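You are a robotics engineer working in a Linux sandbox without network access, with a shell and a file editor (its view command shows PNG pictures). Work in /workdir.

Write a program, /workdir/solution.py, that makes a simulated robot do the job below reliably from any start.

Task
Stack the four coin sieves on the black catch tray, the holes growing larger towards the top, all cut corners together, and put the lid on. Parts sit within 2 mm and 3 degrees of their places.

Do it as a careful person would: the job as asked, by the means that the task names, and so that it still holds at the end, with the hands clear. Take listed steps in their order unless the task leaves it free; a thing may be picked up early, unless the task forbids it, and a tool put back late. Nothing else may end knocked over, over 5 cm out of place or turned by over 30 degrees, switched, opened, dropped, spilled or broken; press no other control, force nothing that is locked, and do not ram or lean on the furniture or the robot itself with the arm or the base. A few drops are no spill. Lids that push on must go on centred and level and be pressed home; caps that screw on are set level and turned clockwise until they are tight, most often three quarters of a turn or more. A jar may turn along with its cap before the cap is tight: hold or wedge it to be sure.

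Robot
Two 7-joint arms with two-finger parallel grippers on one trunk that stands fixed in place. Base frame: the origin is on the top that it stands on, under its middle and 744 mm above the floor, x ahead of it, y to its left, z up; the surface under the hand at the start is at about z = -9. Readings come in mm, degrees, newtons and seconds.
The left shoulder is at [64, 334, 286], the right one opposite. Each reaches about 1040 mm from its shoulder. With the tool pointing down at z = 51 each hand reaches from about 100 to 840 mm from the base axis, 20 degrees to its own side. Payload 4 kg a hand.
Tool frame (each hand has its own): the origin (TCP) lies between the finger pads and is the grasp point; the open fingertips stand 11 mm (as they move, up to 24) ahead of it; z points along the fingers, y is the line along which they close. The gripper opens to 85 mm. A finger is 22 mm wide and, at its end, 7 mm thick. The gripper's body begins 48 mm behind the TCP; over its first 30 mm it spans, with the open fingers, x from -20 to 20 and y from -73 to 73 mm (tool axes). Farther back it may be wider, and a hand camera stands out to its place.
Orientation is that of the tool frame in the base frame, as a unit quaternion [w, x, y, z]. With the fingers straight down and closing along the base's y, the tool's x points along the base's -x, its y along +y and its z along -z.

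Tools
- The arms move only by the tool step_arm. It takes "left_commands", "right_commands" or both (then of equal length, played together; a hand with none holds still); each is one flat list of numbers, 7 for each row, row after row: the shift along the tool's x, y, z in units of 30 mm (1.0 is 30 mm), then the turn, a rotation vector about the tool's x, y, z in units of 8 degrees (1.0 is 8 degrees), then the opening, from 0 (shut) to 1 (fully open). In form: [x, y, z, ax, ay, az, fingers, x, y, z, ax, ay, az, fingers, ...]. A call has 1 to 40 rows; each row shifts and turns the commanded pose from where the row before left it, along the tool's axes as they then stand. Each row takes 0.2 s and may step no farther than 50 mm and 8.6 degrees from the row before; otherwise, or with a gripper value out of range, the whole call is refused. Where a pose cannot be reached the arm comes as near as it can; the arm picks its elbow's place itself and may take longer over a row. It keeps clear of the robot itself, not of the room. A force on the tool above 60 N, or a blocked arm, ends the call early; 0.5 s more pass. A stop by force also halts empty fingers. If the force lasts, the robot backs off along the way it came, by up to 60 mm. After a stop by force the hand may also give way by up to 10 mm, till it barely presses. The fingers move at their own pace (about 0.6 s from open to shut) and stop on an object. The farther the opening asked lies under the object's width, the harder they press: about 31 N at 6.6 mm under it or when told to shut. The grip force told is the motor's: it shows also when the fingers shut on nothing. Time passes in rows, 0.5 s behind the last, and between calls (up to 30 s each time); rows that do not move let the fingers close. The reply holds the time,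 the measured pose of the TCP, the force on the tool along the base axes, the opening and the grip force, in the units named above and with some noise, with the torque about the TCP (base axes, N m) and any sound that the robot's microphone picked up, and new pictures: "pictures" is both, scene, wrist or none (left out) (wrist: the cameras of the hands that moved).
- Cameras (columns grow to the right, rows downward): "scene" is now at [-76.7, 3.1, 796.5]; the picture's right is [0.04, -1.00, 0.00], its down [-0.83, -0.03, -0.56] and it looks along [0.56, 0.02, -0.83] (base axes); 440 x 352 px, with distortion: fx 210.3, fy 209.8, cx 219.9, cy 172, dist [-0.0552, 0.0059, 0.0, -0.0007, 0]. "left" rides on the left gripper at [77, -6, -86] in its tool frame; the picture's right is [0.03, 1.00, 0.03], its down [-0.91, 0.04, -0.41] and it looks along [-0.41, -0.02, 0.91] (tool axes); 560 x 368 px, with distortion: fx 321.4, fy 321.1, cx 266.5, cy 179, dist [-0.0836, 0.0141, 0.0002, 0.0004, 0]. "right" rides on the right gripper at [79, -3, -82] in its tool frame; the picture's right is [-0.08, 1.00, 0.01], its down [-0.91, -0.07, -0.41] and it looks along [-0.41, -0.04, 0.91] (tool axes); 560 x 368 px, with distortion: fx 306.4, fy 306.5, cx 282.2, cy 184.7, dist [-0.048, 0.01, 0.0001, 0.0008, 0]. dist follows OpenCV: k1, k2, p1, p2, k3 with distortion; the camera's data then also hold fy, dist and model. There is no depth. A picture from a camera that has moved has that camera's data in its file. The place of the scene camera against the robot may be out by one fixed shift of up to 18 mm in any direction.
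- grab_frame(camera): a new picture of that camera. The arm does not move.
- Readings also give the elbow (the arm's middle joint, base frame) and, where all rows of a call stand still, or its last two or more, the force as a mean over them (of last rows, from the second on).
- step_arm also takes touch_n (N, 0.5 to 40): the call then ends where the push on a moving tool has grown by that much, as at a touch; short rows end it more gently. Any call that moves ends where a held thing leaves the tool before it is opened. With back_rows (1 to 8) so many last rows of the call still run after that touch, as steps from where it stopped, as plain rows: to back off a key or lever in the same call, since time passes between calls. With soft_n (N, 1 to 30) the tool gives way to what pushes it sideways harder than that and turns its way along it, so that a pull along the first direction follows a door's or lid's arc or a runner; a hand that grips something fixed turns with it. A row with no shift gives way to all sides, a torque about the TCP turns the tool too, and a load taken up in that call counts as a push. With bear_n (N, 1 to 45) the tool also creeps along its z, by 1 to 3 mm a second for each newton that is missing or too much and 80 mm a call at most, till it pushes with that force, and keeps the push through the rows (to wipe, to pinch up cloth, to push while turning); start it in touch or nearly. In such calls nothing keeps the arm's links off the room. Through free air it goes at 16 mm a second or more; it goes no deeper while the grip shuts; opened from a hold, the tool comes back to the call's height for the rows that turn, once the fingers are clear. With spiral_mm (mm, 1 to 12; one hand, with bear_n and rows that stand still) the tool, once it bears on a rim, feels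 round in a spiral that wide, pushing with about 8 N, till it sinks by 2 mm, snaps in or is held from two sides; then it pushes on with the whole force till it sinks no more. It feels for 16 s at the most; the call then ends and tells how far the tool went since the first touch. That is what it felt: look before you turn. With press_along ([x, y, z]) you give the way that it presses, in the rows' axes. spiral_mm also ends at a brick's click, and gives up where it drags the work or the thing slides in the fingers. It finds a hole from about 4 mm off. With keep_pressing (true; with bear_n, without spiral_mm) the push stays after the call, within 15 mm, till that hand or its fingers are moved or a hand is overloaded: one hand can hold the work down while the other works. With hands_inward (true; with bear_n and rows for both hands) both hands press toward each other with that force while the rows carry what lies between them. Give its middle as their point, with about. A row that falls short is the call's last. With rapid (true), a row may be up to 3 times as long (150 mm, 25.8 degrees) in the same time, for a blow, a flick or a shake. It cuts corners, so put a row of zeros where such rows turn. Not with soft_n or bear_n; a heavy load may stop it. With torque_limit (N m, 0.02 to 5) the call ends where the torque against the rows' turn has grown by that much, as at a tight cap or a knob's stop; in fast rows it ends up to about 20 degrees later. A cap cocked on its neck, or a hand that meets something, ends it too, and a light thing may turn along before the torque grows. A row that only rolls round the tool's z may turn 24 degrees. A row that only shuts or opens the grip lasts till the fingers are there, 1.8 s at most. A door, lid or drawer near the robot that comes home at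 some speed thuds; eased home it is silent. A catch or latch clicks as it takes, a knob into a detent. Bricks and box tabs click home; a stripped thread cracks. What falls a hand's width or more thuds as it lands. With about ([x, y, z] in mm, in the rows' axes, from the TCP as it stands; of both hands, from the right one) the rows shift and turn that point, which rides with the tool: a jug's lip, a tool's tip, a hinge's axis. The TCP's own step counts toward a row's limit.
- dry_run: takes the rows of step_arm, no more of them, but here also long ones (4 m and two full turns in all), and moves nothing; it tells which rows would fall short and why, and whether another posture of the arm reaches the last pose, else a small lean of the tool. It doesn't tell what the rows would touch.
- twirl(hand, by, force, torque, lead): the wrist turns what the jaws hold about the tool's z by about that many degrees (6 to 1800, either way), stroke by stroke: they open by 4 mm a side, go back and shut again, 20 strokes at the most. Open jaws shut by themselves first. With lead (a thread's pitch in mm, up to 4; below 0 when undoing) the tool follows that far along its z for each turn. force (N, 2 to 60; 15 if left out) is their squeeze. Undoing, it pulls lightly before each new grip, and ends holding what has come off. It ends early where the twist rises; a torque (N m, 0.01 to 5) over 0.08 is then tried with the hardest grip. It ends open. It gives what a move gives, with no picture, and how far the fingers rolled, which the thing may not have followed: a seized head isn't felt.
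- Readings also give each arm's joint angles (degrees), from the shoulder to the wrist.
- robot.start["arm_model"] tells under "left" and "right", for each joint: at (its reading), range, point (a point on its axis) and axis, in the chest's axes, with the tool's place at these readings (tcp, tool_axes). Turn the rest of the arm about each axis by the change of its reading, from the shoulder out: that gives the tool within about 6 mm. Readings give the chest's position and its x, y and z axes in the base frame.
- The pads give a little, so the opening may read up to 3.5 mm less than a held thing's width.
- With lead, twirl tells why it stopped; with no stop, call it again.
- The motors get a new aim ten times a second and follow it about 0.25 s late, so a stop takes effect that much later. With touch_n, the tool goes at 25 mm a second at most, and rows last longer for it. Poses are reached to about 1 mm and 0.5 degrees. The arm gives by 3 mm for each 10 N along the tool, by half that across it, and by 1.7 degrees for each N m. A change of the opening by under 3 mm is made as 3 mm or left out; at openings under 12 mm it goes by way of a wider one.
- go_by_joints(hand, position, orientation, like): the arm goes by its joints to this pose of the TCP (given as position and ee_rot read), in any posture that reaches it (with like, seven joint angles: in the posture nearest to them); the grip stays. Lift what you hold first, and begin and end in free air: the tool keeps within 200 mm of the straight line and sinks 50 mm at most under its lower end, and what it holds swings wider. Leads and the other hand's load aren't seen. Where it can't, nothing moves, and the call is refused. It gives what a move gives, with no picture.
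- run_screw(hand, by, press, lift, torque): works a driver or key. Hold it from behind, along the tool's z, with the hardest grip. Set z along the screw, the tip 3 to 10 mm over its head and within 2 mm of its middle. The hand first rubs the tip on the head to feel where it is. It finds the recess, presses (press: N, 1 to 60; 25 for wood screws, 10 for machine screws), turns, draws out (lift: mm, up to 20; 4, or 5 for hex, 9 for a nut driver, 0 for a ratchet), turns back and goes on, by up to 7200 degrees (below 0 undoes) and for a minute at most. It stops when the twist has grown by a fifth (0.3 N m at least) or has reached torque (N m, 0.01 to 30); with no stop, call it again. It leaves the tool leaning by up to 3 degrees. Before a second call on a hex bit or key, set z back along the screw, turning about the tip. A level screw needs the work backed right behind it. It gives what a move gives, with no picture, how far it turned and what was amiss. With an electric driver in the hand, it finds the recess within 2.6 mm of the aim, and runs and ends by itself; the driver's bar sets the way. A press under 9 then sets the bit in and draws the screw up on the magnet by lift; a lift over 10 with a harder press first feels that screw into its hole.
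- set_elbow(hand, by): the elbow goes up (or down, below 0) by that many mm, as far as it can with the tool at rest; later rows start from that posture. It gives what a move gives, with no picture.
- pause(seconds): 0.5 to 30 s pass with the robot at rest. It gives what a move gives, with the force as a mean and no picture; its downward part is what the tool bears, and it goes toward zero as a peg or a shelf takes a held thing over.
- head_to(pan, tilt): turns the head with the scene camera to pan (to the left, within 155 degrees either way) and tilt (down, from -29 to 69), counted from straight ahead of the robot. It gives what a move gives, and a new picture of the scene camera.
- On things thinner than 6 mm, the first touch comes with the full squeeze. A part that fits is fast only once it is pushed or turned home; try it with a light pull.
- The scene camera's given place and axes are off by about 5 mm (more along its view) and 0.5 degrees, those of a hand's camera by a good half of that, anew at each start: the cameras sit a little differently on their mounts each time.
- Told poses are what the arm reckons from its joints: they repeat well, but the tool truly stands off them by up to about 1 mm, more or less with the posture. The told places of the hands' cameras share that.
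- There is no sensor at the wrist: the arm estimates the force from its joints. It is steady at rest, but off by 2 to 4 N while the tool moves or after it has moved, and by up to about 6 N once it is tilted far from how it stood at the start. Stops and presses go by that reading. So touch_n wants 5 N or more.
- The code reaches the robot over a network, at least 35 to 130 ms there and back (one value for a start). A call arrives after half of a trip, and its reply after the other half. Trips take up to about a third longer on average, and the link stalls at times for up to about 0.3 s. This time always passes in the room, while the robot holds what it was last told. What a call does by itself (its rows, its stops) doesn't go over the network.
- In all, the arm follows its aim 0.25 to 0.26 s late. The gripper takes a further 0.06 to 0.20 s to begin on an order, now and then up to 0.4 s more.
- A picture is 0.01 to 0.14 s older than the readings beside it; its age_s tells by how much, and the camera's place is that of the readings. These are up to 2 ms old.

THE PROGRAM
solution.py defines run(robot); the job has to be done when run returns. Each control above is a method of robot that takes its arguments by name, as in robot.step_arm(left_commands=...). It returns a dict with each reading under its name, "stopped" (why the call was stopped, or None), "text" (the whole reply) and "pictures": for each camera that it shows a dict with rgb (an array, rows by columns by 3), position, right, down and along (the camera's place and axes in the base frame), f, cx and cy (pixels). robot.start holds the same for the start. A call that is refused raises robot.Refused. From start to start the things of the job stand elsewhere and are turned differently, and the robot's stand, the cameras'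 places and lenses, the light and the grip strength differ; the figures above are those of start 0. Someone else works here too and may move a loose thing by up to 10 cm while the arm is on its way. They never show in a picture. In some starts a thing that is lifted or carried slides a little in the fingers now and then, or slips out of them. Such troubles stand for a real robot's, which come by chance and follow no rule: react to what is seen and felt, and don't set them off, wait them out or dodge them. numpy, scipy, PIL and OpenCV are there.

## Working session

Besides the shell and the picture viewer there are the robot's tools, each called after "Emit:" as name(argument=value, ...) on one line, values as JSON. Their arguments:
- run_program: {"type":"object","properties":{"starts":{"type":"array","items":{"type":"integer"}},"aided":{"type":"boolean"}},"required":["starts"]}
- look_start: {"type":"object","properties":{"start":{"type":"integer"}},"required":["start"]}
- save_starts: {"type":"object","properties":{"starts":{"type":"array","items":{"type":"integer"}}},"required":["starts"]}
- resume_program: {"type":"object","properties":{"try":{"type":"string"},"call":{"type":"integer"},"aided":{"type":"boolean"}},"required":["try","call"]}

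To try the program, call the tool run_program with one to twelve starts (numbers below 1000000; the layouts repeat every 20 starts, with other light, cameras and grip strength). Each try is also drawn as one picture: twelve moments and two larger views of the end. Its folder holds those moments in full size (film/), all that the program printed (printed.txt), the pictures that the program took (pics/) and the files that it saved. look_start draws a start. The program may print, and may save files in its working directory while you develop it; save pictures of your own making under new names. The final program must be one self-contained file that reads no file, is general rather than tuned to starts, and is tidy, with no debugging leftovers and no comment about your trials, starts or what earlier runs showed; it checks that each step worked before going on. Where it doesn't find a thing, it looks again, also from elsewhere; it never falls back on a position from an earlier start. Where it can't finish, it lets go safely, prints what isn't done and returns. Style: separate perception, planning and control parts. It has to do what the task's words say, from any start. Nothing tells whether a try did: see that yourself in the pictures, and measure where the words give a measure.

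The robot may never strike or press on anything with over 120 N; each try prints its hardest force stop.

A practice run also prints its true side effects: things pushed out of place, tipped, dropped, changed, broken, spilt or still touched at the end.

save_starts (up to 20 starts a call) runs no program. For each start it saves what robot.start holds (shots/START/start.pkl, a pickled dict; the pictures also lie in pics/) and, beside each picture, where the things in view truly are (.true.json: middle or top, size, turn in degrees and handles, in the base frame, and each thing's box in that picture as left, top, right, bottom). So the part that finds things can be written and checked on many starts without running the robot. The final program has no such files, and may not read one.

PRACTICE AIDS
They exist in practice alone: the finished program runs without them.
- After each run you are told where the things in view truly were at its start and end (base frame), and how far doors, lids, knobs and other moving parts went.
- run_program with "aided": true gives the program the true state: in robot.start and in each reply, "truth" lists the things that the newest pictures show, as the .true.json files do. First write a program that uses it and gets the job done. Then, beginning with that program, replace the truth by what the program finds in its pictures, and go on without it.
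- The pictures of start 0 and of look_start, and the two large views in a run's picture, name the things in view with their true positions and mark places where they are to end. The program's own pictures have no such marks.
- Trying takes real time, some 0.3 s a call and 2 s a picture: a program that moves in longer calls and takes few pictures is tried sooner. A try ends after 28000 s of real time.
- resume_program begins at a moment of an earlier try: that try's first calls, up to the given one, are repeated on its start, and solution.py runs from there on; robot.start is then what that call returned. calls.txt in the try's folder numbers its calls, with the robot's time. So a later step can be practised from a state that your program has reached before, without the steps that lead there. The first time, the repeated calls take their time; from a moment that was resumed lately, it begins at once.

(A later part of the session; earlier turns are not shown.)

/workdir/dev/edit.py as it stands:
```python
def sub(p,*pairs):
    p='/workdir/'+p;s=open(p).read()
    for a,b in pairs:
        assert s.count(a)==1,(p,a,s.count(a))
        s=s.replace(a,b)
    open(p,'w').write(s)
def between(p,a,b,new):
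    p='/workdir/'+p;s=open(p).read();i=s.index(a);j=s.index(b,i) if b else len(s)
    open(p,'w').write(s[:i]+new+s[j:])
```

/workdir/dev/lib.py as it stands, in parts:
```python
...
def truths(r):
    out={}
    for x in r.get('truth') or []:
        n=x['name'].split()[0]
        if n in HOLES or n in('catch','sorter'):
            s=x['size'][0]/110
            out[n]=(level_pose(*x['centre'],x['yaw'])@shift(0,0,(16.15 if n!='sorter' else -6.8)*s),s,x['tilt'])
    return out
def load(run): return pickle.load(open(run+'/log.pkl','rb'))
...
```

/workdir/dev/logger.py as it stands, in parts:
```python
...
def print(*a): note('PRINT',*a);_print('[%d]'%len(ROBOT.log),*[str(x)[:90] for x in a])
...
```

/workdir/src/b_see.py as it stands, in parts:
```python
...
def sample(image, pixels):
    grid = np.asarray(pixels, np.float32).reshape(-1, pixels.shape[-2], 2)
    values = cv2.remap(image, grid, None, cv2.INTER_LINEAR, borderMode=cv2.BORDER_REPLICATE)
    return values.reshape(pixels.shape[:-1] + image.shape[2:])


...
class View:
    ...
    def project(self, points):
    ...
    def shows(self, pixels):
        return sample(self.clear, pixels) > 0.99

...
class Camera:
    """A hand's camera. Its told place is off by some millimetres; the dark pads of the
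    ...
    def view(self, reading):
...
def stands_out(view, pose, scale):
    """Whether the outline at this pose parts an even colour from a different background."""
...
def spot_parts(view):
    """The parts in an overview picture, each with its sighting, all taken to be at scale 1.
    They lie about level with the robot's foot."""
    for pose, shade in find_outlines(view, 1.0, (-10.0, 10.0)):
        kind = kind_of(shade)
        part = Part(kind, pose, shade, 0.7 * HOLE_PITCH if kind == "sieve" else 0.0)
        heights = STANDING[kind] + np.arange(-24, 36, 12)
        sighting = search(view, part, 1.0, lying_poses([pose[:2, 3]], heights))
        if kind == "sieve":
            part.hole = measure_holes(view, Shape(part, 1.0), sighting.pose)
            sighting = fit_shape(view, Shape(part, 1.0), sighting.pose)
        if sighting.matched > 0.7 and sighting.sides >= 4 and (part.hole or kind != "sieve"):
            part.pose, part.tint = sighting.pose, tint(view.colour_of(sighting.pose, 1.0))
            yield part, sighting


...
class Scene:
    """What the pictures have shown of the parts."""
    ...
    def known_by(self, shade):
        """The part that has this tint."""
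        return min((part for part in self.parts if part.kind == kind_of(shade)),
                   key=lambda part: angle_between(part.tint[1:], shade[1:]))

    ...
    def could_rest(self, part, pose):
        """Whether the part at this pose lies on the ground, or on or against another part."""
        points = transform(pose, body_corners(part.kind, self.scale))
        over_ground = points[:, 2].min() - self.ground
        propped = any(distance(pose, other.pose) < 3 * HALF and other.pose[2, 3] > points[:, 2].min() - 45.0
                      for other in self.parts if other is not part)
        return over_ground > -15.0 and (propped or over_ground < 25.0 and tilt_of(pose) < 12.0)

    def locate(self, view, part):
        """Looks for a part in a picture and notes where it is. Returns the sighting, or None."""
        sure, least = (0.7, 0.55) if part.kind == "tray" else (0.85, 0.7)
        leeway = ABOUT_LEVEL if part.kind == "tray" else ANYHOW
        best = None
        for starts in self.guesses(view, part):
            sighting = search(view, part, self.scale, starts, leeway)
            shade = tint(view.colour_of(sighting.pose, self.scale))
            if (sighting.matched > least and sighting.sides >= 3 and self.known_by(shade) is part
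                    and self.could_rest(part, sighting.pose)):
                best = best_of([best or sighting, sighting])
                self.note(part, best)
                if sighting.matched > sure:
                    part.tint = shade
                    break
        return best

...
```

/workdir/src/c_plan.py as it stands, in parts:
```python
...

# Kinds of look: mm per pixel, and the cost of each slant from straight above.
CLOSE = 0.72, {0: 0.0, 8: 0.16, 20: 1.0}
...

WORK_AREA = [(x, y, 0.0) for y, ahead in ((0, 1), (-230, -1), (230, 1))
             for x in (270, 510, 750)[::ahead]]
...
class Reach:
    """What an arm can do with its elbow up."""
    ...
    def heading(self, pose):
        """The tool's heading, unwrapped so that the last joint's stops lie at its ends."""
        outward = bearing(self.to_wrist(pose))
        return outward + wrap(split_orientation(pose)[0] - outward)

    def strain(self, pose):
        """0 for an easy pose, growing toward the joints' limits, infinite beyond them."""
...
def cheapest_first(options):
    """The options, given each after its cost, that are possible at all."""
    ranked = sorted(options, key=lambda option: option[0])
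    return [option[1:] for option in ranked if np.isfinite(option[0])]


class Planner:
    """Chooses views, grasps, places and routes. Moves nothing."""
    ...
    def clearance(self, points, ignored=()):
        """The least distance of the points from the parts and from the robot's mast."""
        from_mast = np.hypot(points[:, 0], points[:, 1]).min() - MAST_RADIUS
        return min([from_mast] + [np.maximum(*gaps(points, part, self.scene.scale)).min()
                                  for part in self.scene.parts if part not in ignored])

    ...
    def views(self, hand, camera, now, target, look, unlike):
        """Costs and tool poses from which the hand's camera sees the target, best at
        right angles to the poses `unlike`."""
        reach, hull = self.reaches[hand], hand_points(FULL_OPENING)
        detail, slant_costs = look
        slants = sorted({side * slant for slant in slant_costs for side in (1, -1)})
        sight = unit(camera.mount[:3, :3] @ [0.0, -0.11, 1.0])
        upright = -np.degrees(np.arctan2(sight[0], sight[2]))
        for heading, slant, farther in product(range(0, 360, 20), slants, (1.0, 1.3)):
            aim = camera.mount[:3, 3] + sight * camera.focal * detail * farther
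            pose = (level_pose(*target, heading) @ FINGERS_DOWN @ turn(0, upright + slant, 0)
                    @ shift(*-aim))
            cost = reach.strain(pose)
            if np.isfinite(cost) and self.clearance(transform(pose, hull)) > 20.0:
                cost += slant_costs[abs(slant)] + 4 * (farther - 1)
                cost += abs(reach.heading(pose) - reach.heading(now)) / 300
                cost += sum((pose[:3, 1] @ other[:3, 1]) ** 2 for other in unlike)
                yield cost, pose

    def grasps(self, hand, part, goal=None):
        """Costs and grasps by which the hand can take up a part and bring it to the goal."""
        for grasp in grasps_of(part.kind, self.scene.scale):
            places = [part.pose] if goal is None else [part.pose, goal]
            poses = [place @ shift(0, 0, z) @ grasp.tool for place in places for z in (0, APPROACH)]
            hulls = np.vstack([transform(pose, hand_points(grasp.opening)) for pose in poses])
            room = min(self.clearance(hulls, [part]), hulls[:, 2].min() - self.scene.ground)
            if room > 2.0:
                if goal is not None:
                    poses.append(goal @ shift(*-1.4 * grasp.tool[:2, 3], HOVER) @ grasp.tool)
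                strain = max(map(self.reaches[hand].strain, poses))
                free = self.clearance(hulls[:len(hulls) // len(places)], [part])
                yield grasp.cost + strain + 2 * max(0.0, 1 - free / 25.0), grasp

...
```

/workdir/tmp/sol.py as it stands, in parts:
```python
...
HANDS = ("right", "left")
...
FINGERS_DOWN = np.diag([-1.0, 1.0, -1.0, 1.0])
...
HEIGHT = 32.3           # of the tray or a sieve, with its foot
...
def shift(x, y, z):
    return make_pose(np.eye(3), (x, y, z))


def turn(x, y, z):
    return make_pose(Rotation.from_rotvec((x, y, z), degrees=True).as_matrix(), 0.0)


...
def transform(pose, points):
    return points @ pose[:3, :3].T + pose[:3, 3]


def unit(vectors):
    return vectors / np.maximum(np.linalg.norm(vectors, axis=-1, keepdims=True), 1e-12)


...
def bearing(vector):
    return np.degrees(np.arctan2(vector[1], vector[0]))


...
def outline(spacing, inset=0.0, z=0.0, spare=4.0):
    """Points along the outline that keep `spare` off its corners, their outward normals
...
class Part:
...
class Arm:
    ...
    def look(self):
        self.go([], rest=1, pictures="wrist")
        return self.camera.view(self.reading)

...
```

```bash
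cd /workdir && cat src/d_arm.py; cat dev/logger.py dev/mk.sh dev/lib.py dev/edit.py
```

```text
# ======================================================================================
# Control
# ======================================================================================

TOUCH = 7.0             # N at which a part that is lowered has landed
SEATED = 2.8            # a part this near its seat's height is in it, not on the rim
FIRM = 20.0             # the tray's middle is to be this far onto the mat
STRAIGHT = 0.7          # a stack that leans no more than about this is left alone
SIEVES = 4
MOST_STEPS, MOST_FAILURES = 120, 12


class Setback(Exception):
    """A step did not work out."""


class Arm:
    """Moves one arm and keeps its latest reading."""

    def __init__(self, robot, hand):
        self.robot, self.hand = robot, hand
        self.reach, self.camera = Reach(robot.start, hand), Camera(robot.start, hand)
        self.reading = robot.start
        self.aim = self.pose
        self.opening = FULL_OPENING

    @property
    def pose(self):
        return tool_pose(self.reading, self.hand)

    @property
    def width(self):
        return self.reading[self.hand + "_gripper_width"]

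    def rows(self, poses, stride, swing):
        rows, here = [], self.aim
        for pose in poses:
            step = to_twist(inverse(here) @ pose)
            count = int(np.ceil(max(np.linalg.norm(step[:3]) / stride,
                                    np.linalg.norm(step[3:]) / swing) - 1e-6))
            for i in range(count):
                along = step[:3] @ turn(*(step[3:] * i / count))[:3, :3]
                rows.append([*(along / count / 30), *(step[3:] / count / 8)])
            here = pose
        return rows

    def commands(self, rows):
        flat = [float(value) for row in rows for value in (*row, self.opening / FULL_OPENING)]
        return {self.hand + "_commands": flat}

    def can_follow(self, stops):
        """Whether the robot's own solver gets through these poses."""
        poses = [self.aim]
        for stop in stops:
            poses += self.reach.sweep(poses[-1], stop, 200.0, 45.0)[1:]
        try:
            reply = self.robot.dry_run(**self.commands(self.rows(poses, 400.0, 90.0) + [[0] * 6]))
        except self.robot.Refused:
            return False
        return "would fall short" not in reply["text"]

    def move(self, poses, stride=40.0, rest=0, pictures="none", **options):
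        """Goes through the poses and rests for some rows. Returns why it stopped, or None."""
        rows = self.rows(poses, stride, 8.0) + [[0] * 6] * rest
        while rows:
            batch, rows = rows[:40], rows[40:]
            self.reading = self.robot.step_arm(pictures="none" if rows else pictures,
                                               **self.commands(batch), **options)
            if self.reading["stopped"]:
                self.aim = self.pose
                return self.reading["stopped"]
            if "out of reach" in self.reading["text"]:
                self.aim = self.pose
                raise Setback(f"a pose is out of the {self.hand} arm's reach")
        aim = poses[-1] if poses else self.aim
        miss = to_twist(inverse(aim) @ self.pose)
        # Half of a small miss is scatter in the servos, not a drift of their aim.
        self.aim = aim @ from_twist(miss * (0.5 if np.linalg.norm(miss[:3]) < 2.0 else 1.0))
        return None

    def go(self, poses, **options):
        trouble = self.move(poses, **options)
        if trouble:
            raise Setback(trouble)

    def look(self):
        self.go([], rest=1, pictures="wrist")
        return self.camera.view(self.reading)

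    def grip(self, opening):
        self.opening = opening
        self.move([], rest=1)

    def park(self):
        """Goes out to its own side, into a posture with all joints far from their stops."""
        pose = self.reach.parking
        x, y, z, w = Rotation.from_matrix(pose[:3, :3]).as_quat().tolist()
        self.reading = self.robot.go_by_joints(hand=self.hand, position=pose[:3, 3].tolist(),
                                               orientation=[w, x, y, z],
                                               like=self.reach.parking_joints)
        self.aim = self.pose


class Job:
    """Builds the stack with one arm at a time, checking each step before the next."""

    def __init__(self, robot):
        self.setbacks = (Setback, robot.Refused)
        self.arms = {hand: Arm(robot, hand) for hand in HANDS}
        self.arm = self.arms[HANDS[0]]      # the one at work; the other is parked
        self.scene = Scene()
        self.planner = Planner(self.scene, {hand: arm.reach for hand, arm in self.arms.items()})
        self.order = []                     # all parts, from the bottom up
        self.stack = []                     # those that have been seen in place
        self.stack_checked = False
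        self.tray_shifts = 0
        self.leans = []                     # of the whole stack, as measured each time
        self.done = False
        self.failures = 0                   # setbacks since a part last went on
        self.cramped = False                # the arm should start afresh from an easy posture
        self.astray = None                  # a part that has to be looked for again
        self.held = self.grasp = self.in_hand = None
        self.tried = []                     # (part, hand, grasp) of each attempt so far

    # ---- Getting about

    def travel(self, goal):
        arm = self.arm
        hull = hand_points(max(arm.opening, arm.width))
        if self.held:
            load = transform(self.in_hand, underside(self.held.kind, self.scene.scale))
            hull = np.vstack([hull, load])
        margin = 33.0 if self.held else 15.0        # a held part may slide lower
        arm.go(self.planner.route(arm.hand, arm.aim, goal, hull, margin, self.held))
        self.check_grip()

    def withdraw(self):
        self.travel(self.arm.reach.parking)

    def use(self, hand):
        if hand != self.arm.hand:
            self.withdraw()
            self.arm = self.arms[hand]
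        return self.arm

    def change_cost(self, hand):
        return 0.0 if hand == self.arm.hand else 0.35

    # ---- Looking

    def look_at(self, target, look, hand=None, unlike=()):
        """A picture of the target, if possible by the given hand, else by the one at work."""
        options = [(cost + 0.6 * (name != (hand or self.arm.hand)), name, pose)
                   for name, arm in self.arms.items() for cost, pose
                   in self.planner.views(name, arm.camera, arm.aim, target, look, unlike)]
        for name, pose in cheapest_first(options)[:36:3]:
            if self.use(name).can_follow([pose]):
                self.arm.opening = FULL_OPENING
                self.travel(pose)
                return self.arm.look()
        return None

    def inspect(self, part, hand=None):
        """Measures a part's pose from close above it, and returns that picture. If the part
        is not where it was, searches for it from ever farther places."""
        last = part.pose[:3, 3]
        places = sorted(WORK_AREA, key=lambda place: np.linalg.norm(place - last))
        earlier = []
        for place in [None, last] + places:
            if place is not None:
                view = self.look_at(place, WIDE, hand)
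                if not (view and self.scene.locate(view, part)):
                    continue
            for _ in range(2):
                expected = part.pose
                view = self.look_at(expected[:3, 3], CLOSE, hand, earlier[-2:])
                sighting = view and self.scene.locate(view, part)
                earlier.append(self.arm.aim)
                if not sighting:
                    break
                if sighting.in_view > 0.85 and np.linalg.norm((part.pose - expected)[:3, 3]) < 30.0:
                    return view
        raise Setback(f"the {part} is nowhere to be seen")

    def survey(self):
        """Finds all parts, measures the set and puts the sieves in order."""
        scene = self.scene
        for arm in sorted(self.arms.values(), key=lambda arm: -abs(arm.pose[1, 3])):
            arm.park()
        wanted = sorted(["tray", "lid"] + ["sieve"] * SIEVES)
        for again, place in product((False, True), WORK_AREA):
            view = self.look_at(place, WIDE, unlike=[self.arm.aim] * again)
            if view:
                scene.add_overview(view)
            if sorted(part.kind for part in scene.parts) == wanted:
                break
        else:
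            raise Setback("of the parts, only these were found: " + ", ".join(map(str, scene.parts)))
        scene.measure_set()
        sieves = [part for part in scene.parts if part.kind == "sieve"]
        while sieves:
            sieve = min(sieves, key=lambda part: distance(part.pose, self.arm.aim))
            sieves.remove(sieve)
            view = self.inspect(sieve)
            sieve.hole = measure_holes(view, Shape(sieve, scene.scale), sieve.pose) or sieve.hole
            scene.add_ray(sieve, scene.sightings[sieve], scene.scale)
        scene.measure_set()
        self.order = sorted(scene.parts, key=lambda part: (part.kind == "lid", part.hole))
        self.stack = self.order[:1]

    # ---- Handling

    def rank_grasps(self, part, goal):
        def repeats(hand, grasp):
            return sum(other is part and by == hand and np.allclose(way.tool[:3, 1], grasp.tool[:3, 1])
                       for other, by, way in self.tried)

        return cheapest_first((cost + self.change_cost(hand) + 0.3 * repeats(hand, grasp), hand, grasp)
                              for hand in HANDS for cost, grasp in self.planner.grasps(hand, part, goal))

    def grab(self, part, goal=None):
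        """Takes hold of a part. Returns whether the grasp will reach the goal too."""
        for target in [goal, None]:
            places = [part.pose] if target is None else [part.pose, target]
            for hand, grasp in self.rank_grasps(part, target)[:8]:
                stops = [place @ shift(0, 0, z) @ grasp.tool
                         for place in places for z in (APPROACH, 0, APPROACH)]
                if self.use(hand).can_follow(stops):
                    self.take(part, grasp)
                    return target is goal
        raise Setback(f"the {part} cannot be grasped where it is")

    def take(self, part, grasp):
        arm = self.arm
        self.tried.append((part, arm.hand, grasp))
        arm.opening = grasp.opening
        self.travel(part.pose @ shift(0, 0, APPROACH) @ grasp.tool)
        seen = self.scene.follow(arm.look(), part)
        if seen is None or distance(seen, part.pose) > 5.0:
            raise Setback(f"the {part} is no longer where it was")
        self.grasp = grasp
        arm.go([part.pose @ grasp.tool], stride=10.0, touch_n=10.0)
        arm.grip(0.0)
        self.held, self.in_hand = part, inverse(grasp.tool)
        part.pose = seen
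        self.check_grip()

    def pick(self, part, goal=None):
        """Takes a part up. Returns whether the grasp will reach the goal too."""
        reaches = self.grab(part, goal)
        self.arm.go([shift(*12.0 * unit(part.pose[:3, 2] + UP)) @ self.arm.aim], stride=6.0)
        self.check_grip()
        return reaches

    def grip_holds(self):
        return 0.3 * self.grasp.width < self.arm.width < self.grasp.width + 4.0

    def check_grip(self):
        if self.held and not self.grip_holds():
            raise Setback(f"the {self.held} is not in the fingers")

    def look_at_held(self):
        """Measures how the part sits in the fingers. Returns the picture with it left out."""
        view = self.arm.look()
        self.check_grip()
        pose = self.scene.find_held(view, self.held, view.tool @ self.in_hand)
        if pose is None:
            raise Setback(f"the {self.held} hangs askew in the fingers")
        self.in_hand = inverse(view.tool) @ pose
        view.hide(transform(pose, body_corners(self.held.kind, self.scene.scale)))
        return view

    def holding_at(self, goal, height):
        return goal @ shift(0, 0, height) @ inverse(self.in_hand)

    def height_over(self, goal):
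        return (inverse(goal) @ self.arm.pose @ self.in_hand)[2, 3]

    def lower(self, goal, beyond):
        """Lowers the held part till it lands, at most to `beyond` under the goal."""
        for height, stride in ((11.0, 5.0), (-beyond, 2.5)):
            if self.arm.move([self.holding_at(goal, height)], stride=stride, touch_n=TOUCH):
                break
        self.check_grip()

    def let_go(self):
        """Opens the fingers and draws them out of the part."""
        arm, grasp = self.arm, self.grasp
        if self.held:
            self.held.pose = arm.pose @ self.in_hand
        self.held = self.grasp = None
        arm.grip(grasp.opening)
        arm.go([arm.aim @ inverse(grasp.tool) @ shift(0, 0, APPROACH) @ grasp.tool], stride=15.0)

    def set_aside(self):
        """Puts the held part down on a free place."""
        blocked = []
        for goal, in cheapest_first(self.planner.free_places(self.arm.hand, self.held, self.arm.aim,
                                                             self.in_hand)):
            stops = [self.holding_at(goal, height) for height in (HOVER + 12.0, 0.0)]
            if any(distance(goal, other) < 2 * HALF for other in blocked):
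                continue
            blocked.append(goal)
            if self.arm.can_follow(stops):
                self.travel(stops[0])
                self.lower(goal, 12.0)
                if -9.0 < self.height_over(goal) < 20.0:
                    self.let_go()
                    return
                self.arm.go(stops[:1], stride=15.0)
        raise Setback(f"there is no free place for the {self.held}")

    def free_hand(self):
        if self.grasp:
            self.arm.move([], rest=1)
            if self.held and self.grip_holds():
                self.set_aside()
            else:
                self.let_go()

    # ---- Stacking

    def seat_of(self, part):
        return seat_on(self.order[self.order.index(part) - 1].pose, part.kind, self.scene.scale)

    def sits_level(self, part):
        """Whether a part is as low as its seat; on a rim it stands higher, or aslant."""
        seat = self.seat_of(part)
        return -6.0 < part.pose[2, 3] - seat[2, 3] < 2.8 and tilt_of(part.pose) < 2.0

    def follow_top(self):
        """Brings the poses of the stacked parts in line under the top one."""
        top = levelled(self.stack[-1].pose)
        for part in self.stack[:-1]:
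            part.pose = shift(0, 0, part.pose[2, 3] - top[2, 3]) @ top

    def steady_tray(self, tray):
        """Shifts the tray if it may rock on the mat's edge. Returns whether it was left as is."""
        views = [self.inspect(tray), self.look_at(tray.pose[:3, 3], WIDE)]
        inward, margin = self.scene.mat_edge_by(tray, [view for view in views if view])
        if margin > FIRM + 4.0 * self.failures or self.tray_shifts > 2 + self.failures:
            return True
        goal = self.planner.steady_place(tray, inward, margin)
        if goal is None:
            return True
        self.tray_shifts += 1
        self.pick(tray, goal)
        self.arm.go([shift(0, 0, 14.0) @ self.arm.aim, self.holding_at(goal, 26.0)], stride=10.0)
        self.lower(goal, 10.0)
        self.let_go()
        return False

    def check_stack(self):
        """Makes sure that the tray stands steady, or that the top part is still seated."""
        top = self.stack[-1]
        if top.kind == "tray":
            self.stack_checked = self.steady_tray(top)
            return
        height = top.pose[2, 3]
        self.inspect(top)
        if abs(top.pose[2, 3] - height) < 9.0:
            self.follow_top()
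        self.stack_checked = self.sits_level(top)
        if not self.stack_checked:
            self.stack.pop()

    def put_on_stack(self):
        """Lines the held part up with the top of the stack, both seen in one picture, and
        lowers it into its seat."""
        arm, part, below = self.arm, self.held, self.stack[-1]
        view = self.look_at_held()
        lookouts = cheapest_first(self.planner.lookouts(arm.hand, view, self.in_hand, below,
                                                        self.seat_of(part)))
        for lookout, in lookouts[:9:3]:
            self.travel(lookout)
            seen = self.scene.follow(self.look_at_held(), below)
            if seen is None:
                raise Setback(f"the {below} is no longer where it was")
            below.pose = levelled(seen)
            self.follow_top()
            seat = self.seat_of(part)
            self.travel(self.holding_at(seat, HOVER))
            self.lower(seat, 6.0)
            if self.height_over(seat) > SEATED:     # it may only have slid in the fingers
                self.look_at_held()
            if abs(self.height_over(seat)) < SEATED:
                self.let_go()
                return
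            arm.go([self.holding_at(seat, HOVER)], stride=10.0)
        raise Setback(f"the {part} does not go into its seat")

    def add(self, part):
        seat = self.seat_of(part)
        ways = self.rank_grasps(part, seat)
        self.inspect(part, ways[0][0] if ways else None)
        if not self.pick(part, seat):
            self.set_aside()
            return
        self.put_on_stack()
        self.inspect(part)
        off = to_twist(inverse(self.seat_of(part)) @ part.pose)
        if not (self.sits_level(part) and np.hypot(*off[:2]) < 15.0 and abs(off[5]) < 10.0):
            raise Setback(f"the {part} is not seated")
        self.stack.append(part)

    def straighten(self):
        """Measures how the stack leans within the play of its seats and, if need be, draws
        its top back over the tray by the lid. Returns whether it was left as is."""
        *boxes, lid = self.stack
        self.follow_top()
        middle = (boxes[0].pose + boxes[-2].pose)[:3, 3] / 2
        views = [self.look_at(middle, ASLANT), self.look_at(middle, ASLANT, unlike=[self.arm.aim])]
        lean = self.scene.lean_of(boxes, [view for view in views if view])
        self.leans.append(np.linalg.norm(lean))
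        if self.leans[-1] < STRAIGHT + 0.15 * len(self.leans) or len(self.leans) > 5:
            return True
        self.grab(lid)
        self.look_at_held()
        way = (lid.pose - self.arm.pose @ self.in_hand)[:2, 3] - 1.2 * lean[:2]
        self.arm.move([shift(*way, 0.0) @ self.arm.aim], stride=1.0, touch_n=TOUCH)
        self.let_go()
        self.stack_checked = False
        return False

    def part_in_the_way(self):
        """A loose part that lies on the stack or on the part that is to go on next."""
        loose = self.order[len(self.stack):]
        for part, under in [*product(loose, self.stack[-1:]), *product(loose[1:], loose[:1])]:
            if self.planner.lies_on(part, under):
                return part
        return None

    def step(self):
        """Does the next thing that is due."""
        if self.grasp:
            self.free_hand()
        elif self.cramped:
            self.cramped = False
            self.withdraw()
            self.arm.park()
        elif not self.order:
            self.survey()
        elif self.astray:
            self.inspect(self.astray)
            self.astray = None
        elif obstacle := self.part_in_the_way():
            self.inspect(obstacle)
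            self.pick(obstacle)
            self.set_aside()
        elif not self.stack_checked:
            self.check_stack()
        elif self.stack != self.order:
            self.add(self.order[len(self.stack)])
            self.failures = 0
        else:
            self.done = self.straighten()

    def build(self):
        for _ in range(MOST_STEPS):
            try:
                self.step()
            except self.setbacks as setback:
                print("Setback:", setback)
                self.failures += 1
                self.astray = self.held or self.astray
                self.stack_checked = False
                self.cramped = self.failures % 3 == 0
            if self.done or self.failures == MOST_FAILURES:
                break

    def finish(self):
        """Puts down what is still held, takes the hand away and tells what is left undone."""
        for step in (self.free_hand, self.withdraw):
            try:
                step()
            except self.setbacks as setback:
                print("Setback:", setback)
        left = self.order[len(self.stack):]
        if not self.order:
            print("Not done: nothing is stacked, as not all parts were found.")
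        elif left:
            print("Not done: still to go on the stack:", ", ".join(map(str, left)))
        else:
            print("Done: the sieves are stacked on the tray and the lid is on.")


def run(robot):
    job = Job(robot)
    job.build()
    job.finish()


# ---- development logging wrapper
import pickle, time, sys
class Logged:
    def __init__(s,robot):
        s._r=robot;s.start=robot.start;s.Refused=robot.Refused;s.log=[];s.notes=[]
    def __getattr__(s,n):
        f=getattr(s._r,n)
        def g(**k):
            fr=sys._getframe(1);names=[];part=''
            while fr and fr.f_code.co_name not in('run','build','step'):
                if fr.f_code.co_name not in('move','go','w'): names.append(fr.f_code.co_name)
                if not part and isinstance(fr.f_locals.get('part'),Part): part=str(fr.f_locals['part'])
                fr=fr.f_back
            tag='/'.join(names[::-1])+' '+part.replace('sieve with ','').replace(' mm holes','')
            try: r=f(**k)
            except s.Refused as e: note('REFUSED',n,tag,e);raise
            s.log.append((tag,n,{a:b for a,b in k.items() if 'commands' not in a},dict(r)))
            extra=[l for l in r['text'].split('\n') if 'short' in l or 'sound' in l or 'out of reach' in l]
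            h=k.get('hand') or ('left' if 'left_commands' in k else 'right')
            if n!='dry_run' or extra: note(n if n!='step_arm' else '',tag,h[0],r.get('time_s'),r.get(h+'_position'),r.get(h+'_gripper_width'),np.int32(r.get(h+'_joint angles',[])),(r.get('stopped') or '')[:75],*extra)
            return r
        return g
def note(*a): ROBOT.notes.append('[%d] '%len(ROBOT.log)+' '.join(str(x) for x in a))
def spy(cls,name,show):
    f=getattr(cls,name)
    def w(*a,**k):
        r=f(*a,**k);note('      *',name,*show(r,*a,**k));return r
    setattr(cls,name,w)
def brief(T): return None if T is None else '%s yaw %.1f tilt %.1f'%(T[:3,3].round(1),bearing(T[:3,0]),tilt_of(T))
def sg(r): return r and 'm%.2f v%.2f s%d c%.2f %s'%(r.matched,r.in_view,r.sides,r.cut,brief(r.pose))
_lean=Scene.lean_of;_fit=fit_shape;LAST=[None]
def fit_shape(*a,**k): LAST[0]=_fit(*a,**k);return LAST[0]
spy(Scene,'locate',lambda r,s,v,p:(p,sg(r)))
spy(Scene,'follow',lambda r,s,v,p:(p,r is not None,sg(LAST[0]),to_twist(inverse(p.pose)@LAST[0].pose)))
spy(Scene,'find_held',lambda r,s,v,p,e:(p,'m%.2f'%LAST[0].matched,None if r is None else to_twist(inverse(e)@r)))
spy(Scene,'measure_set',lambda r,s:('%.1f ground %.1f'%(s.scale*110,s.ground),[round(float(p.hole),1) for p in s.parts]))
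spy(Scene,'add_overview',lambda r,s,v:[str(p) for p in s.parts])
spy(Scene,'mat_edge_by',lambda r,s,p,v:(r,))
spy(Job,'lower',lambda r,s,g,b:(to_twist(inverse(g)@s.arm.pose@s.in_hand)))
spy(Scene,'lean_of',lambda r,s,st,vs:(r,[_lean(s,st,[v]) for v in vs]))
_print=print
def print(*a): note('PRINT',*a);_print('[%d]'%len(ROBOT.log),*[str(x)[:90] for x in a])
_run=run
def run(robot):
    global ROBOT
    np.set_printoptions(precision=2,suppress=True,linewidth=200)
    if 'left' not in (robot.start.get('pictures') or {}):
        k={h+'_commands':[0]*6+[min(1,robot.start[h+'_gripper_width']/85)] for h in HANDS}
        robot.start={**robot.start,**robot.step_arm(pictures='both',**k)}
    ROBOT=Logged(robot);t0=time.process_time()
    try: _run(ROBOT)
    finally:
        note('cpu',time.process_time()-t0)
        pickle.dump({'start':dict(robot.start),'log':ROBOT.log},open('log.pkl','wb'));open('notes.txt','w').write('\n'.join(ROBOT.notes)+'\n')
cd /workdir; cat src/*.py dev/logger.py > solution.py; python3 -m py_compile solution.py; rm -rf __pycache__
import sys,glob,pickle,time,os
os.environ['OMP_NUM_THREADS']='1';os.environ['OPENBLAS_NUM_THREADS']='1'
sys.path.insert(0,'/workdir/dev');sys.path.insert(0,'/workdir/tmp')
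open('/workdir/tmp/sol.py','w').write(''.join(open(f).read() for f in sorted(glob.glob('/workdir/src/*.py'))))
from sol import *
import sol
from mont import mont
from collections import defaultdict
np.set_printoptions(precision=2,suppress=True,linewidth=200)
HOLES={'blue':16.9,'yellow':19.6,'red':21.6,'green':24.7}
def kind(n): return {'catch':'tray','sorter':'lid'}.get(n,'sieve')
def truths(r):
    out={}
    for x in r.get('truth') or []:
        n=x['name'].split()[0]
        if n in HOLES or n in('catch','sorter'):
            s=x['size'][0]/110
            out[n]=(level_pose(*x['centre'],x['yaw'])@shift(0,0,(16.15 if n!='sorter' else -6.8)*s),s,x['tilt'])
    return out
def load(run): return pickle.load(open(run+'/log.pkl','rb'))
def views(run,fast=True):
    d=load(run);cams={h:Camera(d['start'],h) for h in HANDS}
    if fast:
        for c in cams.values(): c.offset_from_pads=lambda v,c=c:c.offsets[0]
    for i,(tag,*_,r) in enumerate(d['log']):
        for h in r.get('pictures') or {}:
            if h!='scene':
                v=cams[h].view(r);v.rgb=r['pictures'][h]['rgb'];v.hand=h
                yield i+1,tag,r,v
def draw(v,items,k=1,text='',mask=True,gamma=1):
    im=(255*(v.rgb/255.)**gamma).astype(np.uint8)
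    if mask: im[v.clear==0]=im[v.clear==0]//2+np.uint8([60,0,60])
    im=cv2.resize(im,None,fx=k,fy=k,interpolation=cv2.INTER_CUBIC)
    for sh,p in items:
        for a in v.project(transform(p,sh.points[sh.silhouette(transform(inverse(p),v.eye))])): cv2.circle(im,tuple(int(round((z+.5)*k-.5)) for z in a),1,(0,255,255),-1)
    cv2.putText(im,text,(5,15),0,.5,(255,0,255),1);return im
def sub(p,*pairs):
    p='/workdir/'+p;s=open(p).read()
    for a,b in pairs:
        assert s.count(a)==1,(p,a,s.count(a))
        s=s.replace(a,b)
    open(p,'w').write(s)
def between(p,a,b,new):
    p='/workdir/'+p;s=open(p).read();i=s.index(a);j=s.index(b,i) if b else len(s)
    open(p,'w').write(s[:i]+new+s[j:])
```

```bash
cd /workdir && sed -n 200,368p src/b_see.py; ls; ls tries | tail -30; cat tmp/t25.py; cat dev/show.py dev/tr.py dev/events.py
```

```text
            best = offsets[np.tanh(2 * (outside - inside)).sum(axis=1).argmax()]
        return best


class TopView:
    """A picture's edges (all, or those of one hue) as they fall on a level plane,
    sorted by direction."""

    CELL, DIRECTIONS, SLIDE = 2.5, 16, 12

    def __init__(self, view, height, hue=None):
        self.eye, self.height = view.eye, height
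        above = max(self.eye[2] - height, 50.0)
        extent = self.CELL * np.ceil((1.3 * above + 100.0) / self.CELL)
        ticks = np.arange(-extent, extent, self.CELL / 2) - self.CELL / 4
        self.corner = self.eye[:2] - extent
        x, y = np.meshgrid(self.eye[0] + ticks, self.eye[1] + ticks)
        pixels = view.project(np.dstack([x, y, np.full_like(x, height)]))
        blur = 0.25 * self.CELL * view.focal[0] / above
        colours = sample(cv2.GaussianBlur(view.colours, (0, 0), blur), pixels) * EDGE_WEIGHTS
        if hue is not None:
            colours = colours @ np.outer(hue, 2 * hue)
        by_x, by_y = (cv2.Sobel(colours / 8, -1, *order) for order in ((1, 0), (0, 1)))
        shown = view.shows(pixels)
        weight = shown / ((by_x ** 2 + by_y ** 2).sum(2) + 60.0)
        straight, slanted = (
            cv2.resize(cv2.GaussianBlur(layer.sum(2) * weight, (0, 0), 1.3), None, fx=0.5, fy=0.5)
            for layer in (by_x ** 2 - by_y ** 2, 2 * by_x * by_y))
        edges = np.float32([2 * (straight * c + slanted * s) - np.hypot(straight, slanted)
                            for c, s, _ in circle(self.DIRECTIONS)]).clip(min=0)
        size = 2 * self.SLIDE + 1
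        self.windows = np.lib.stride_tricks.sliding_window_view(edges, (size, size), (1, 2))
        spaced = np.s_[::4 * self.SLIDE, ::4 * self.SLIDE]
        self.places = np.dstack([x, y])[spaced][shown[spaced]]    # sliding covers the rest

    def match(self, shape, poses):
        """Slides the shape sideways from each pose to where it fits best: scores and poses."""
        poses = np.array(poses).reshape(-1, 4, 4)
        scores = np.zeros(len(poses))
        for first in range(0, len(poses), 1000):
            self.match_batch(shape, poses[first:first + 1000], scores[first:first + 1000])
        return scores, poses

    def match_batch(self, shape, poses, scores):
        turns, places = poses[:, :3, :3], poses[:, None, :3, 3]
        shown = shape.silhouette((self.eye - places) @ turns)
        rays = shape.points @ turns.transpose(0, 2, 1) + places - self.eye
        ahead = rays + shape.along @ turns.transpose(0, 2, 1)
        depth = self.height - self.eye[2]
        flat, flat_ahead = (ray[..., :2] * depth / ray[..., 2:] for ray in (rays, ahead))
        along = flat_ahead - flat
        ways = np.rint(np.arctan2(along[..., 0], -along[..., 1]) / np.pi * self.DIRECTIONS)
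        ways = ways.astype(int) % self.DIRECTIONS
        cells = np.rint((flat + self.eye[:2] - self.corner) / self.CELL).astype(int) - self.SLIDE
        cells = np.clip(cells, 0, self.windows.shape[1] - 1)
        for i, used in enumerate(shown):
            fits = self.windows[ways[i, used], cells[i, used, 1], cells[i, used, 0]].sum(0)
            row, column = divmod(fits.argmax(), len(fits))
            scores[i] = fits[row, column] / (used.sum() + 5)
            slide = (np.array([column, row]) - self.SLIDE) * self.CELL
            poses[i, :2, 3] += slide * (poses[i, 2, 3] - self.eye[2]) / depth


def best_distinct(scores, poses, count, apart=8.0, turned=10.0, least=0.05):
    """The best few poses that differ from one another."""
    scores, chosen = scores.copy(), []
    while len(chosen) < count and scores.max(initial=0.0) > least:
        best = poses[scores.argmax()]
        chosen.append(best)
        alike = (poses[:, :3, :3] * best[:3, :3]).sum((1, 2)) > 1 + 2 * np.cos(np.radians(turned))
        scores[alike & (np.linalg.norm(poses[:, :3, 3] - best[:3, 3], axis=1) < apart)] = 0.0
    return chosen


@dataclass
class Sighting:
    pose: np.ndarray
    eye: np.ndarray
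    matched: float = 0.0    # share of the edge points in view that lie on an edge
    in_view: float = 0.0    # share of the edge points that are in view
    sides: int = 0          # sides of the outline that were found
    cut: float = 0.0        # how plainly the right corner is the cut one

    @property
    def merit(self):
        return max(self.matched + 0.1 * self.cut - 0.3, 0.0) * np.sqrt(self.in_view)


def best_of(sightings):
    return max(sightings, key=lambda sighting: sighting.merit, default=None)


def bareness_of_cut(view, pose, shape):
    """From -1 to 1: by how much less of the part shows in the corner that should be cut
    than in the barest of the other three."""
    patch = shape.scale * np.array([(x, -y, 0) for x, y in product((40, 45, 50), repeat=2) if x + y > 85])
    pixels = view.project(np.array([transform(pose @ quarter, patch) for quarter in QUARTER_TURNS]))
    own, tints = tint(view.colour_of(pose, shape.scale)), tint(sample(view.colours, pixels))
    if shape.kind == "lid":
        bare = np.linalg.norm(tints - own, axis=-1)
    else:
        bare = np.maximum((tints - own) @ ((1, 0, 0) if shape.hue is None else -shape.hue), 0)
    bare = np.median(bare * view.shows(pixels), axis=1)
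    return (bare[0] - bare[1:].max()) / (bare.max() + 0.02)


def stands_out(view, pose, scale):
    """Whether the outline at this pose parts an even colour from a different background."""
    own = view.colour_of(pose, scale)
    bands = [view.project(transform(pose, outline(5.0)[0] * scale * size)) for size in (0.94, 1.06)]
    shown = view.shows(bands[0]) & view.shows(bands[1])
    inside, outside = (np.linalg.norm(sample(view.colours, band) - own, axis=1) for band in bands)
    return shown.any() and np.median(outside[shown]) > 4.0 * np.median(inside[shown])


NUDGES = [from_twist(0.01 * axis) for axis in np.eye(6)]


def fit_shape(view, shape, start, leeway=ANYHOW):
    """Draws a shape onto the edges in the picture, searching ever less far for them.
    A seventh unknown takes up the amount by which blur makes the part look fatter."""
    stiffness = np.diag(1 / np.array([*leeway, 0.3]) ** 2)
    toward = partial(shape.change_at_edge, view.colour_of(start, shape.scale))
    pixels_per_mm = view.focal[0] / max(np.linalg.norm(start[:3, 3] - view.eye), 80.0)
    tolerance = max(1.0, 0.6 * pixels_per_mm)
    pose, fatter = start, 0.0
    for reach in np.maximum(np.array([5.0, 4.0, 2.5, 1.0, 0.7]) * pixels_per_mm, 1.5 * tolerance):
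        chosen = np.flatnonzero(shape.silhouette(transform(inverse(pose), view.eye)))
        shown = view.shows(view.project(transform(pose, shape.points)))[chosen]
        chosen = chosen[shown]
        if len(chosen) < 15:
            return Sighting(start, view.eye)
        points, sides, trust = shape.points[chosen], shape.sides[chosen], shape.trust[chosen]
        pixels = view.project(transform(pose, points))
        along, outward = (view.project(transform(pose, points + 0.1 * way[chosen])) - pixels
                          for way in (shape.along, shape.outward))
        normals = normals_to(along)
        normals *= np.sign((normals * outward).sum(1, keepdims=True))
        offsets, strength = view.find_edges(pixels, normals, reach, toward, shape.outermost[chosen])
        offsets -= fatter
        found = np.minimum(strength / (0.3 * np.median(strength) + 1.0), 1.0)
        moves = [(view.project(transform(pose @ nudge, points)) - pixels) * 100 for nudge in NUDGES]
        slopes = np.c_[(moves * normals).sum(2).T, np.ones(len(points))]
        pull = stiffness @ np.r_[to_twist(inverse(start) @ pose), fatter]
        step = np.zeros(7)
        for spread in np.geomspace(reach, 0.7 * tolerance, 6):
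            weights = trust * found / (1 + ((offsets - slopes @ step) / spread) ** 2) ** 2 / 2
            step = np.linalg.solve(slopes.T * weights @ slopes + stiffness,
                                   slopes.T * weights @ offsets - pull)
        pose, fatter = pose @ from_twist(step[:6]), fatter + step[6]
    hits = found * np.clip(1.5 - abs(offsets - slopes @ step) / tolerance, 0.0, 1.0)
    if shape.kind == "lid":     # the grain of wood has edges too
        hits *= stands_out(view, pose, shape.scale)
    whole = sum(hits[sides == side].sum() > max(3, (sides == side).sum() / 3) for side in range(5))
    return Sighting(pose, view.eye, np.average(hits, weights=trust), shown.mean(), whole,
                    bareness_of_cut(view, pose, shape))


def measure_holes(view, shape, pose):
    """The diameter (at scale 1) of the holes of a sieve at this pose, or 0 if none show."""
    radii = np.arange(5.0, 14.5, 0.1)
    spokes = np.tile(circle(24), (len(HOLE_CENTRES), 1))
    centres = np.repeat(HOLE_CENTRES, 24, axis=0)
    eye = transform(inverse(pose), view.eye) / shape.scale
    centres[:, 2] = np.where(((eye - centres) * spokes).sum(1) > 0, -FLOOR[0], -FLOOR[1])
    rays = centres[:, None] + radii[:, None] * spokes[:, None]
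    pixels = view.project(transform(pose, rays * shape.scale))
    pixels = pixels[view.shows(pixels).all(axis=1)]
    if len(pixels) < 48:
dev
old
pics
runs
shots
solution.py
src
start0
tmp
import sys;sys.path.insert(0,'dev')
from lib import *
def prof(v,tray,s):
    C=corners()*s;eye=transform(inverse(tray),v.eye);ang=[wrap(bearing(c-eye[:2])-bearing(-eye[:2])) for c in C]
    for ci,sg in((np.argmin(ang),-1),(np.argmax(ang),1)):
        c=C[ci];n=sg*np.cross(UP,unit(np.r_[c-eye[:2],0]))
        z=np.arange(110,-36,-.5)*s;d=np.arange(-5,5,.1)
        P=np.r_[c,0]+z[:,None,None]*UP+d[:,None]*n;px=v.project(transform(tray,P))
        yield (tray[:3,:3]@n)[:2],cv2.remap(v.rgb,np.float32(px),None,cv2.INTER_CUBIC)
ims=[]
for s_ in (10,11,13):
  L=[x for x in views(f'runs/015_start{s_}') if x[1].startswith('straighten/look_at/')]
  for i,tag,r,v in L[-4:] if s_==13 else L[-2:]:
    tray,s,_=truths(r)['catch']
    for n,im in prof(v,tray,s):
        im=im.copy();im[:,50]=(255,0,255);im[:,0]=0;cv2.putText(im,f'{s_}:{i}',(2,12),0,.45,(255,0,255),1);cv2.putText(im,'%.1f %.1f'%tuple(n),(2,288),0,.4,(255,0,255),1);ims.append(im)
print(r['truth'][0]);mont(ims,8,k=1.7)
import sys;sys.path.insert(0,'/workdir/dev')
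import pickle,numpy as np,cv2
from mont import mont
d=pickle.load(open(sys.argv[1]+'/log.pkl','rb'));ims=[]
for i in map(int,sys.argv[4:]):
    tag,*_,r=d['log'][i-1]
    for c,p in r['pictures'].items():
        im=p['rgb'].copy();cv2.putText(im,'%d %s'%(i,tag),(5,15),0,0.45,(255,0,255),1);ims.append(im)
mont(ims,int(sys.argv[2]),k=float(sys.argv[3]))
import sys;sys.path.insert(0,'/workdir/dev')
import pickle,numpy as np
d=pickle.load(open(sys.argv[1]+'/log.pkl','rb'));last={}
for i,r in enumerate([d['start']]+[x[-1] for x in d['log']]):
    for x in r.get('truth') or []:
        if len(sys.argv)>2 and not any(k in x['name'] for k in sys.argv[2:]): continue
        v=np.r_[x['centre'],x['yaw'],x.get('tilt',0)]
        if x['name'] not in last or abs(v-last[x['name']]).max()>0.6:
            print(i,x['name'],v.round(1).tolist(),x['size'] if x['name'] not in last else '');last[x['name']]=v
# moves of things that were not in the hand, from the truth that aided runs log
import sys,glob,pickle,numpy as np
for run in sorted(glob.glob('/workdir/runs/%s_*'%sys.argv[1]),key=lambda r:int(r.split('start')[1])):
    d=pickle.load(open(run+'/log.pkl','rb'));last={};out=[];holding=False;near=set()
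    for i,(tag,r) in enumerate([('',d['start'])]+[(x[0],x[-1]) for x in d['log']]):
        if 'left_position' not in r: continue
        shut=[h for h in('left','right') if r[h+'_finger_force']>1 or 'let_go' in tag or 'recover' in tag]
        for x in r.get('truth') or []:
            n=x['name'].split()[0];v=np.r_[x['centre'],x['yaw'],x.get('tilt',0)]
            held=any(np.linalg.norm(v[:3]-r[h+'_position'])<75 and v[2]>r[h+'_position'][2]-40 for h in shut)
            if n in last and not held:
                dv=v-last[n];dv[3]=(dv[3]+180)%360-180
                if abs(dv).max()>float(sys.argv[2] if len(sys.argv)>2 else 2.5): out.append('[%d %s] %s %s'%(i,tag.split('/')[-1].strip(),n,dv.astype(int).tolist()))
            last[n]=v
    print(run.split('/')[-1],'; '.join(out[:12]))ls: cannot access 'tries': No such file or directory
```

```bash
cd /workdir && python3 - <<'E'
import sys;sys.path.insert(0,'dev')
from edit import *
sub('src/b_see.py',('''    if shape.kind == "lid":     # the grain of wood has edges too
        hits *= stands_out(view, pose, shape.scale)
''',''),
('''            if (sighting.matched > least and sighting.sides >= 3 and self.known_by(shade) is part
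                    and self.could_rest(part, sighting.pose)):''','''            if (sighting.matched > least and sighting.sides >= 3 and self.known_by(shade) is part
                    and self.could_rest(part, sighting.pose)
                    and (part.kind != "lid" or stands_out(view, sighting.pose, self.scale))):'''),
('''        if sighting.matched > 0.7 and sighting.sides >= 4 and (part.hole or kind != "sieve"):
''','''        telling = {"sieve": part.hole, "lid": stands_out(view, sighting.pose, 1.0)}.get(kind, True)
        if sighting.matched > 0.7 and sighting.sides >= 4 and telling:
'''))
between('src/b_see.py','def stands_out','NUDGES =','''def stands_out(view, pose, scale):
    """Whether the outline at this pose parts an even colour from a different background,
    as chance edges in the grain of wood do not."""
    rim = outline(5.0)[0] * scale
    bands = view.project(transform(pose, np.array([rim * size for size in (0.82, 0.94, 1.06)])))
    colours = sample(view.colours, bands)[:, view.shows(bands).all(axis=0)]
    within, across = np.linalg.norm(np.diff(colours, axis=0), axis=-1)
    return len(across) > 0 and np.median(across) > 4.0 * np.median(within)


''')
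between('src/c_plan.py','# Kinds of look','WORK_AREA =','''
@dataclass
class Look:
    detail: float       # mm per pixel
    ways: list          # costs and turns about the target of a camera that looks down on it


def from_above(slant_costs):
    return [(cost, turn(0, 0, heading) @ turn(0, lean, 0)) for heading in range(0, 360, 20)
            for slant, cost in slant_costs.items() for lean in {slant, -slant}]


def from_beside(yaw, slant_costs):
    return [(cost, turn(0, 0, yaw) @ turn(0, lean, 0) @ turn(0, 0, roll))
            for roll in range(0, 360, 20)
            for slant, cost in slant_costs.items() for lean in (slant, -slant)]


CLOSE = Look(0.72, from_above({0: 0.0, 8: 0.16, 20: 1.0}))
WIDE = Look(1.2, from_above({0: 0.0, 8: 0.03, 20: 0.16}))
''')
between('src/c_plan.py','''        detail, slant_costs = look''','''    def grasps(self''','''        sight = unit(camera.mount[:3, :3] @ [0.0, -0.11, 1.0])
        looking_down = FINGERS_DOWN @ turn(0, -np.degrees(np.arctan2(sight[0], sight[2])), 0)
        for (cost, way), farther in product(look.ways, (1.0, 1.3)):
            aim = camera.mount[:3, 3] + sight * camera.focal * look.detail * farther
            pose = shift(*target) @ way @ looking_down @ shift(*-aim)
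            cost += reach.strain(pose) + 4 * (farther - 1)
            if np.isfinite(cost) and self.clearance(transform(pose, hull)) > 20.0:
                cost += abs(reach.heading(pose) - reach.heading(now)) / 300
                cost += sum((pose[:3, 1] @ other[:3, 1]) ** 2 for other in unlike)
                yield cost, pose

''')
E
cat > tmp/t26.py <<'E'
import sys;sys.path.insert(0,'dev')
from lib import *
import json
for st in range(20):
    d=pickle.load(open(f'shots/{st}/start.pkl','rb'))
    tr=[x for f in glob.glob(f'shots/{st}/pics/*.true.json') for x in (lambda j:j if isinstance(j,list) else j.get('things',j))(json.load(open(f)))]
    T=truths({'truth':tr});tray,s,_=T['catch']
    sc=Scene();sc.scale=s;sc.ground=tray[2,3]-HEIGHT*s
    sc.parts=[Part('sieve',tray@shift(0,0,25.6*s*i)) for i in range(5)]+[Part('lid',tray@shift(0,0,105.6*s))]
    R={h:Reach(d,h) for h in HANDS};P=Planner(sc,R);C={h:Camera(d,h) for h in HANDS}
    yaw=bearing(tray[:3,0]);line=''
    for az in (0,180,90,270):
        line+=' | %3d '%az
        for h in HANDS:
            best=0
            for sl in (60,52,45,38,30):
                ways=from_beside(yaw+az,{sl:0})[::2]
                o=cheapest_first(P.views(h,C[h],R[h].parking,(tray@shift(0,0,45))[:3,3],Look(.75,ways),()))
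                o=[p for p, in o if R[h].strain(p)<.7]
                if o: best=sl;break
            line+='%3d'%best
    print('%2d'%st,tray[:2,3].astype(int),line)
E
python3 tmp/t26.py
```

```text
 0 [520 164]  |   0   0 60 | 180  30 60 |  90  60 60 | 270  60 38
 1 [ 467 -115]  |   0  60  0 | 180  60 52 |  90  52 60 | 270  60 52
 2 [450  52]  |   0  52 30 | 180  60  0 |  90  30 60 | 270  60 60
 3 [583  56]  |   0   0 38 | 180  30 60 |  90  60 60 | 270  60  0
 4 [392 108]  |   0  30 60 | 180  30 60 |  90  60  0 | 270  60 45
 5 [410 -15]  |   0  45 38 | 180  60 60 |  90  45 60 | 270  60 45
 6 [445  10]  |   0  60 60 | 180  30 45 |  90  60 45 | 270  45 60
 7 [478 122]  |   0  60 38 | 180  60  0 |  90   0 60 | 270  30 60
 8 [513  96]  |   0  60 52 | 180  30 60 |  90   0 38 | 270  60 60
 9 [ 477 -115]  |   0  52  0 | 180  60 60 |  90  45 60 | 270  60 45
10 [ 491 -111]  |   0   0 60 | 180  38 52 |  90  60  0 | 270  60 52
11 [509 112]  |   0   0 52 | 180  38 60 |  90  52 60 | 270  60 30
12 [485 142]  |   0  60 60 | 180   0 45 |  90  60 52 | 270  30 60
13 [478   6]  |   0  60 38 | 180  60 38 |  90   0 52 | 270  30 60
14 [612 -97]  |   0  60 30 | 180  38 60 |  90  30  0 | 270  60 60
15 [429  61]  |   0  60 60 | 180  30 52 |  90  60 45 | 270  38 60
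16 [487 110]  |   0  60 45 | 180  30 60 |  90   0 45 | 270  60 60
17 [437  86]  |   0  30 60 | 180  52 60 |  90  52 60 | 270  60 38
18 [436 132]  |   0   0 60 | 180  30 60 |  90  60  0 | 270  60 38
19 [405 106]  |   0  60 52 | 180  45 60 |  90  30 60 | 270  52 60
```

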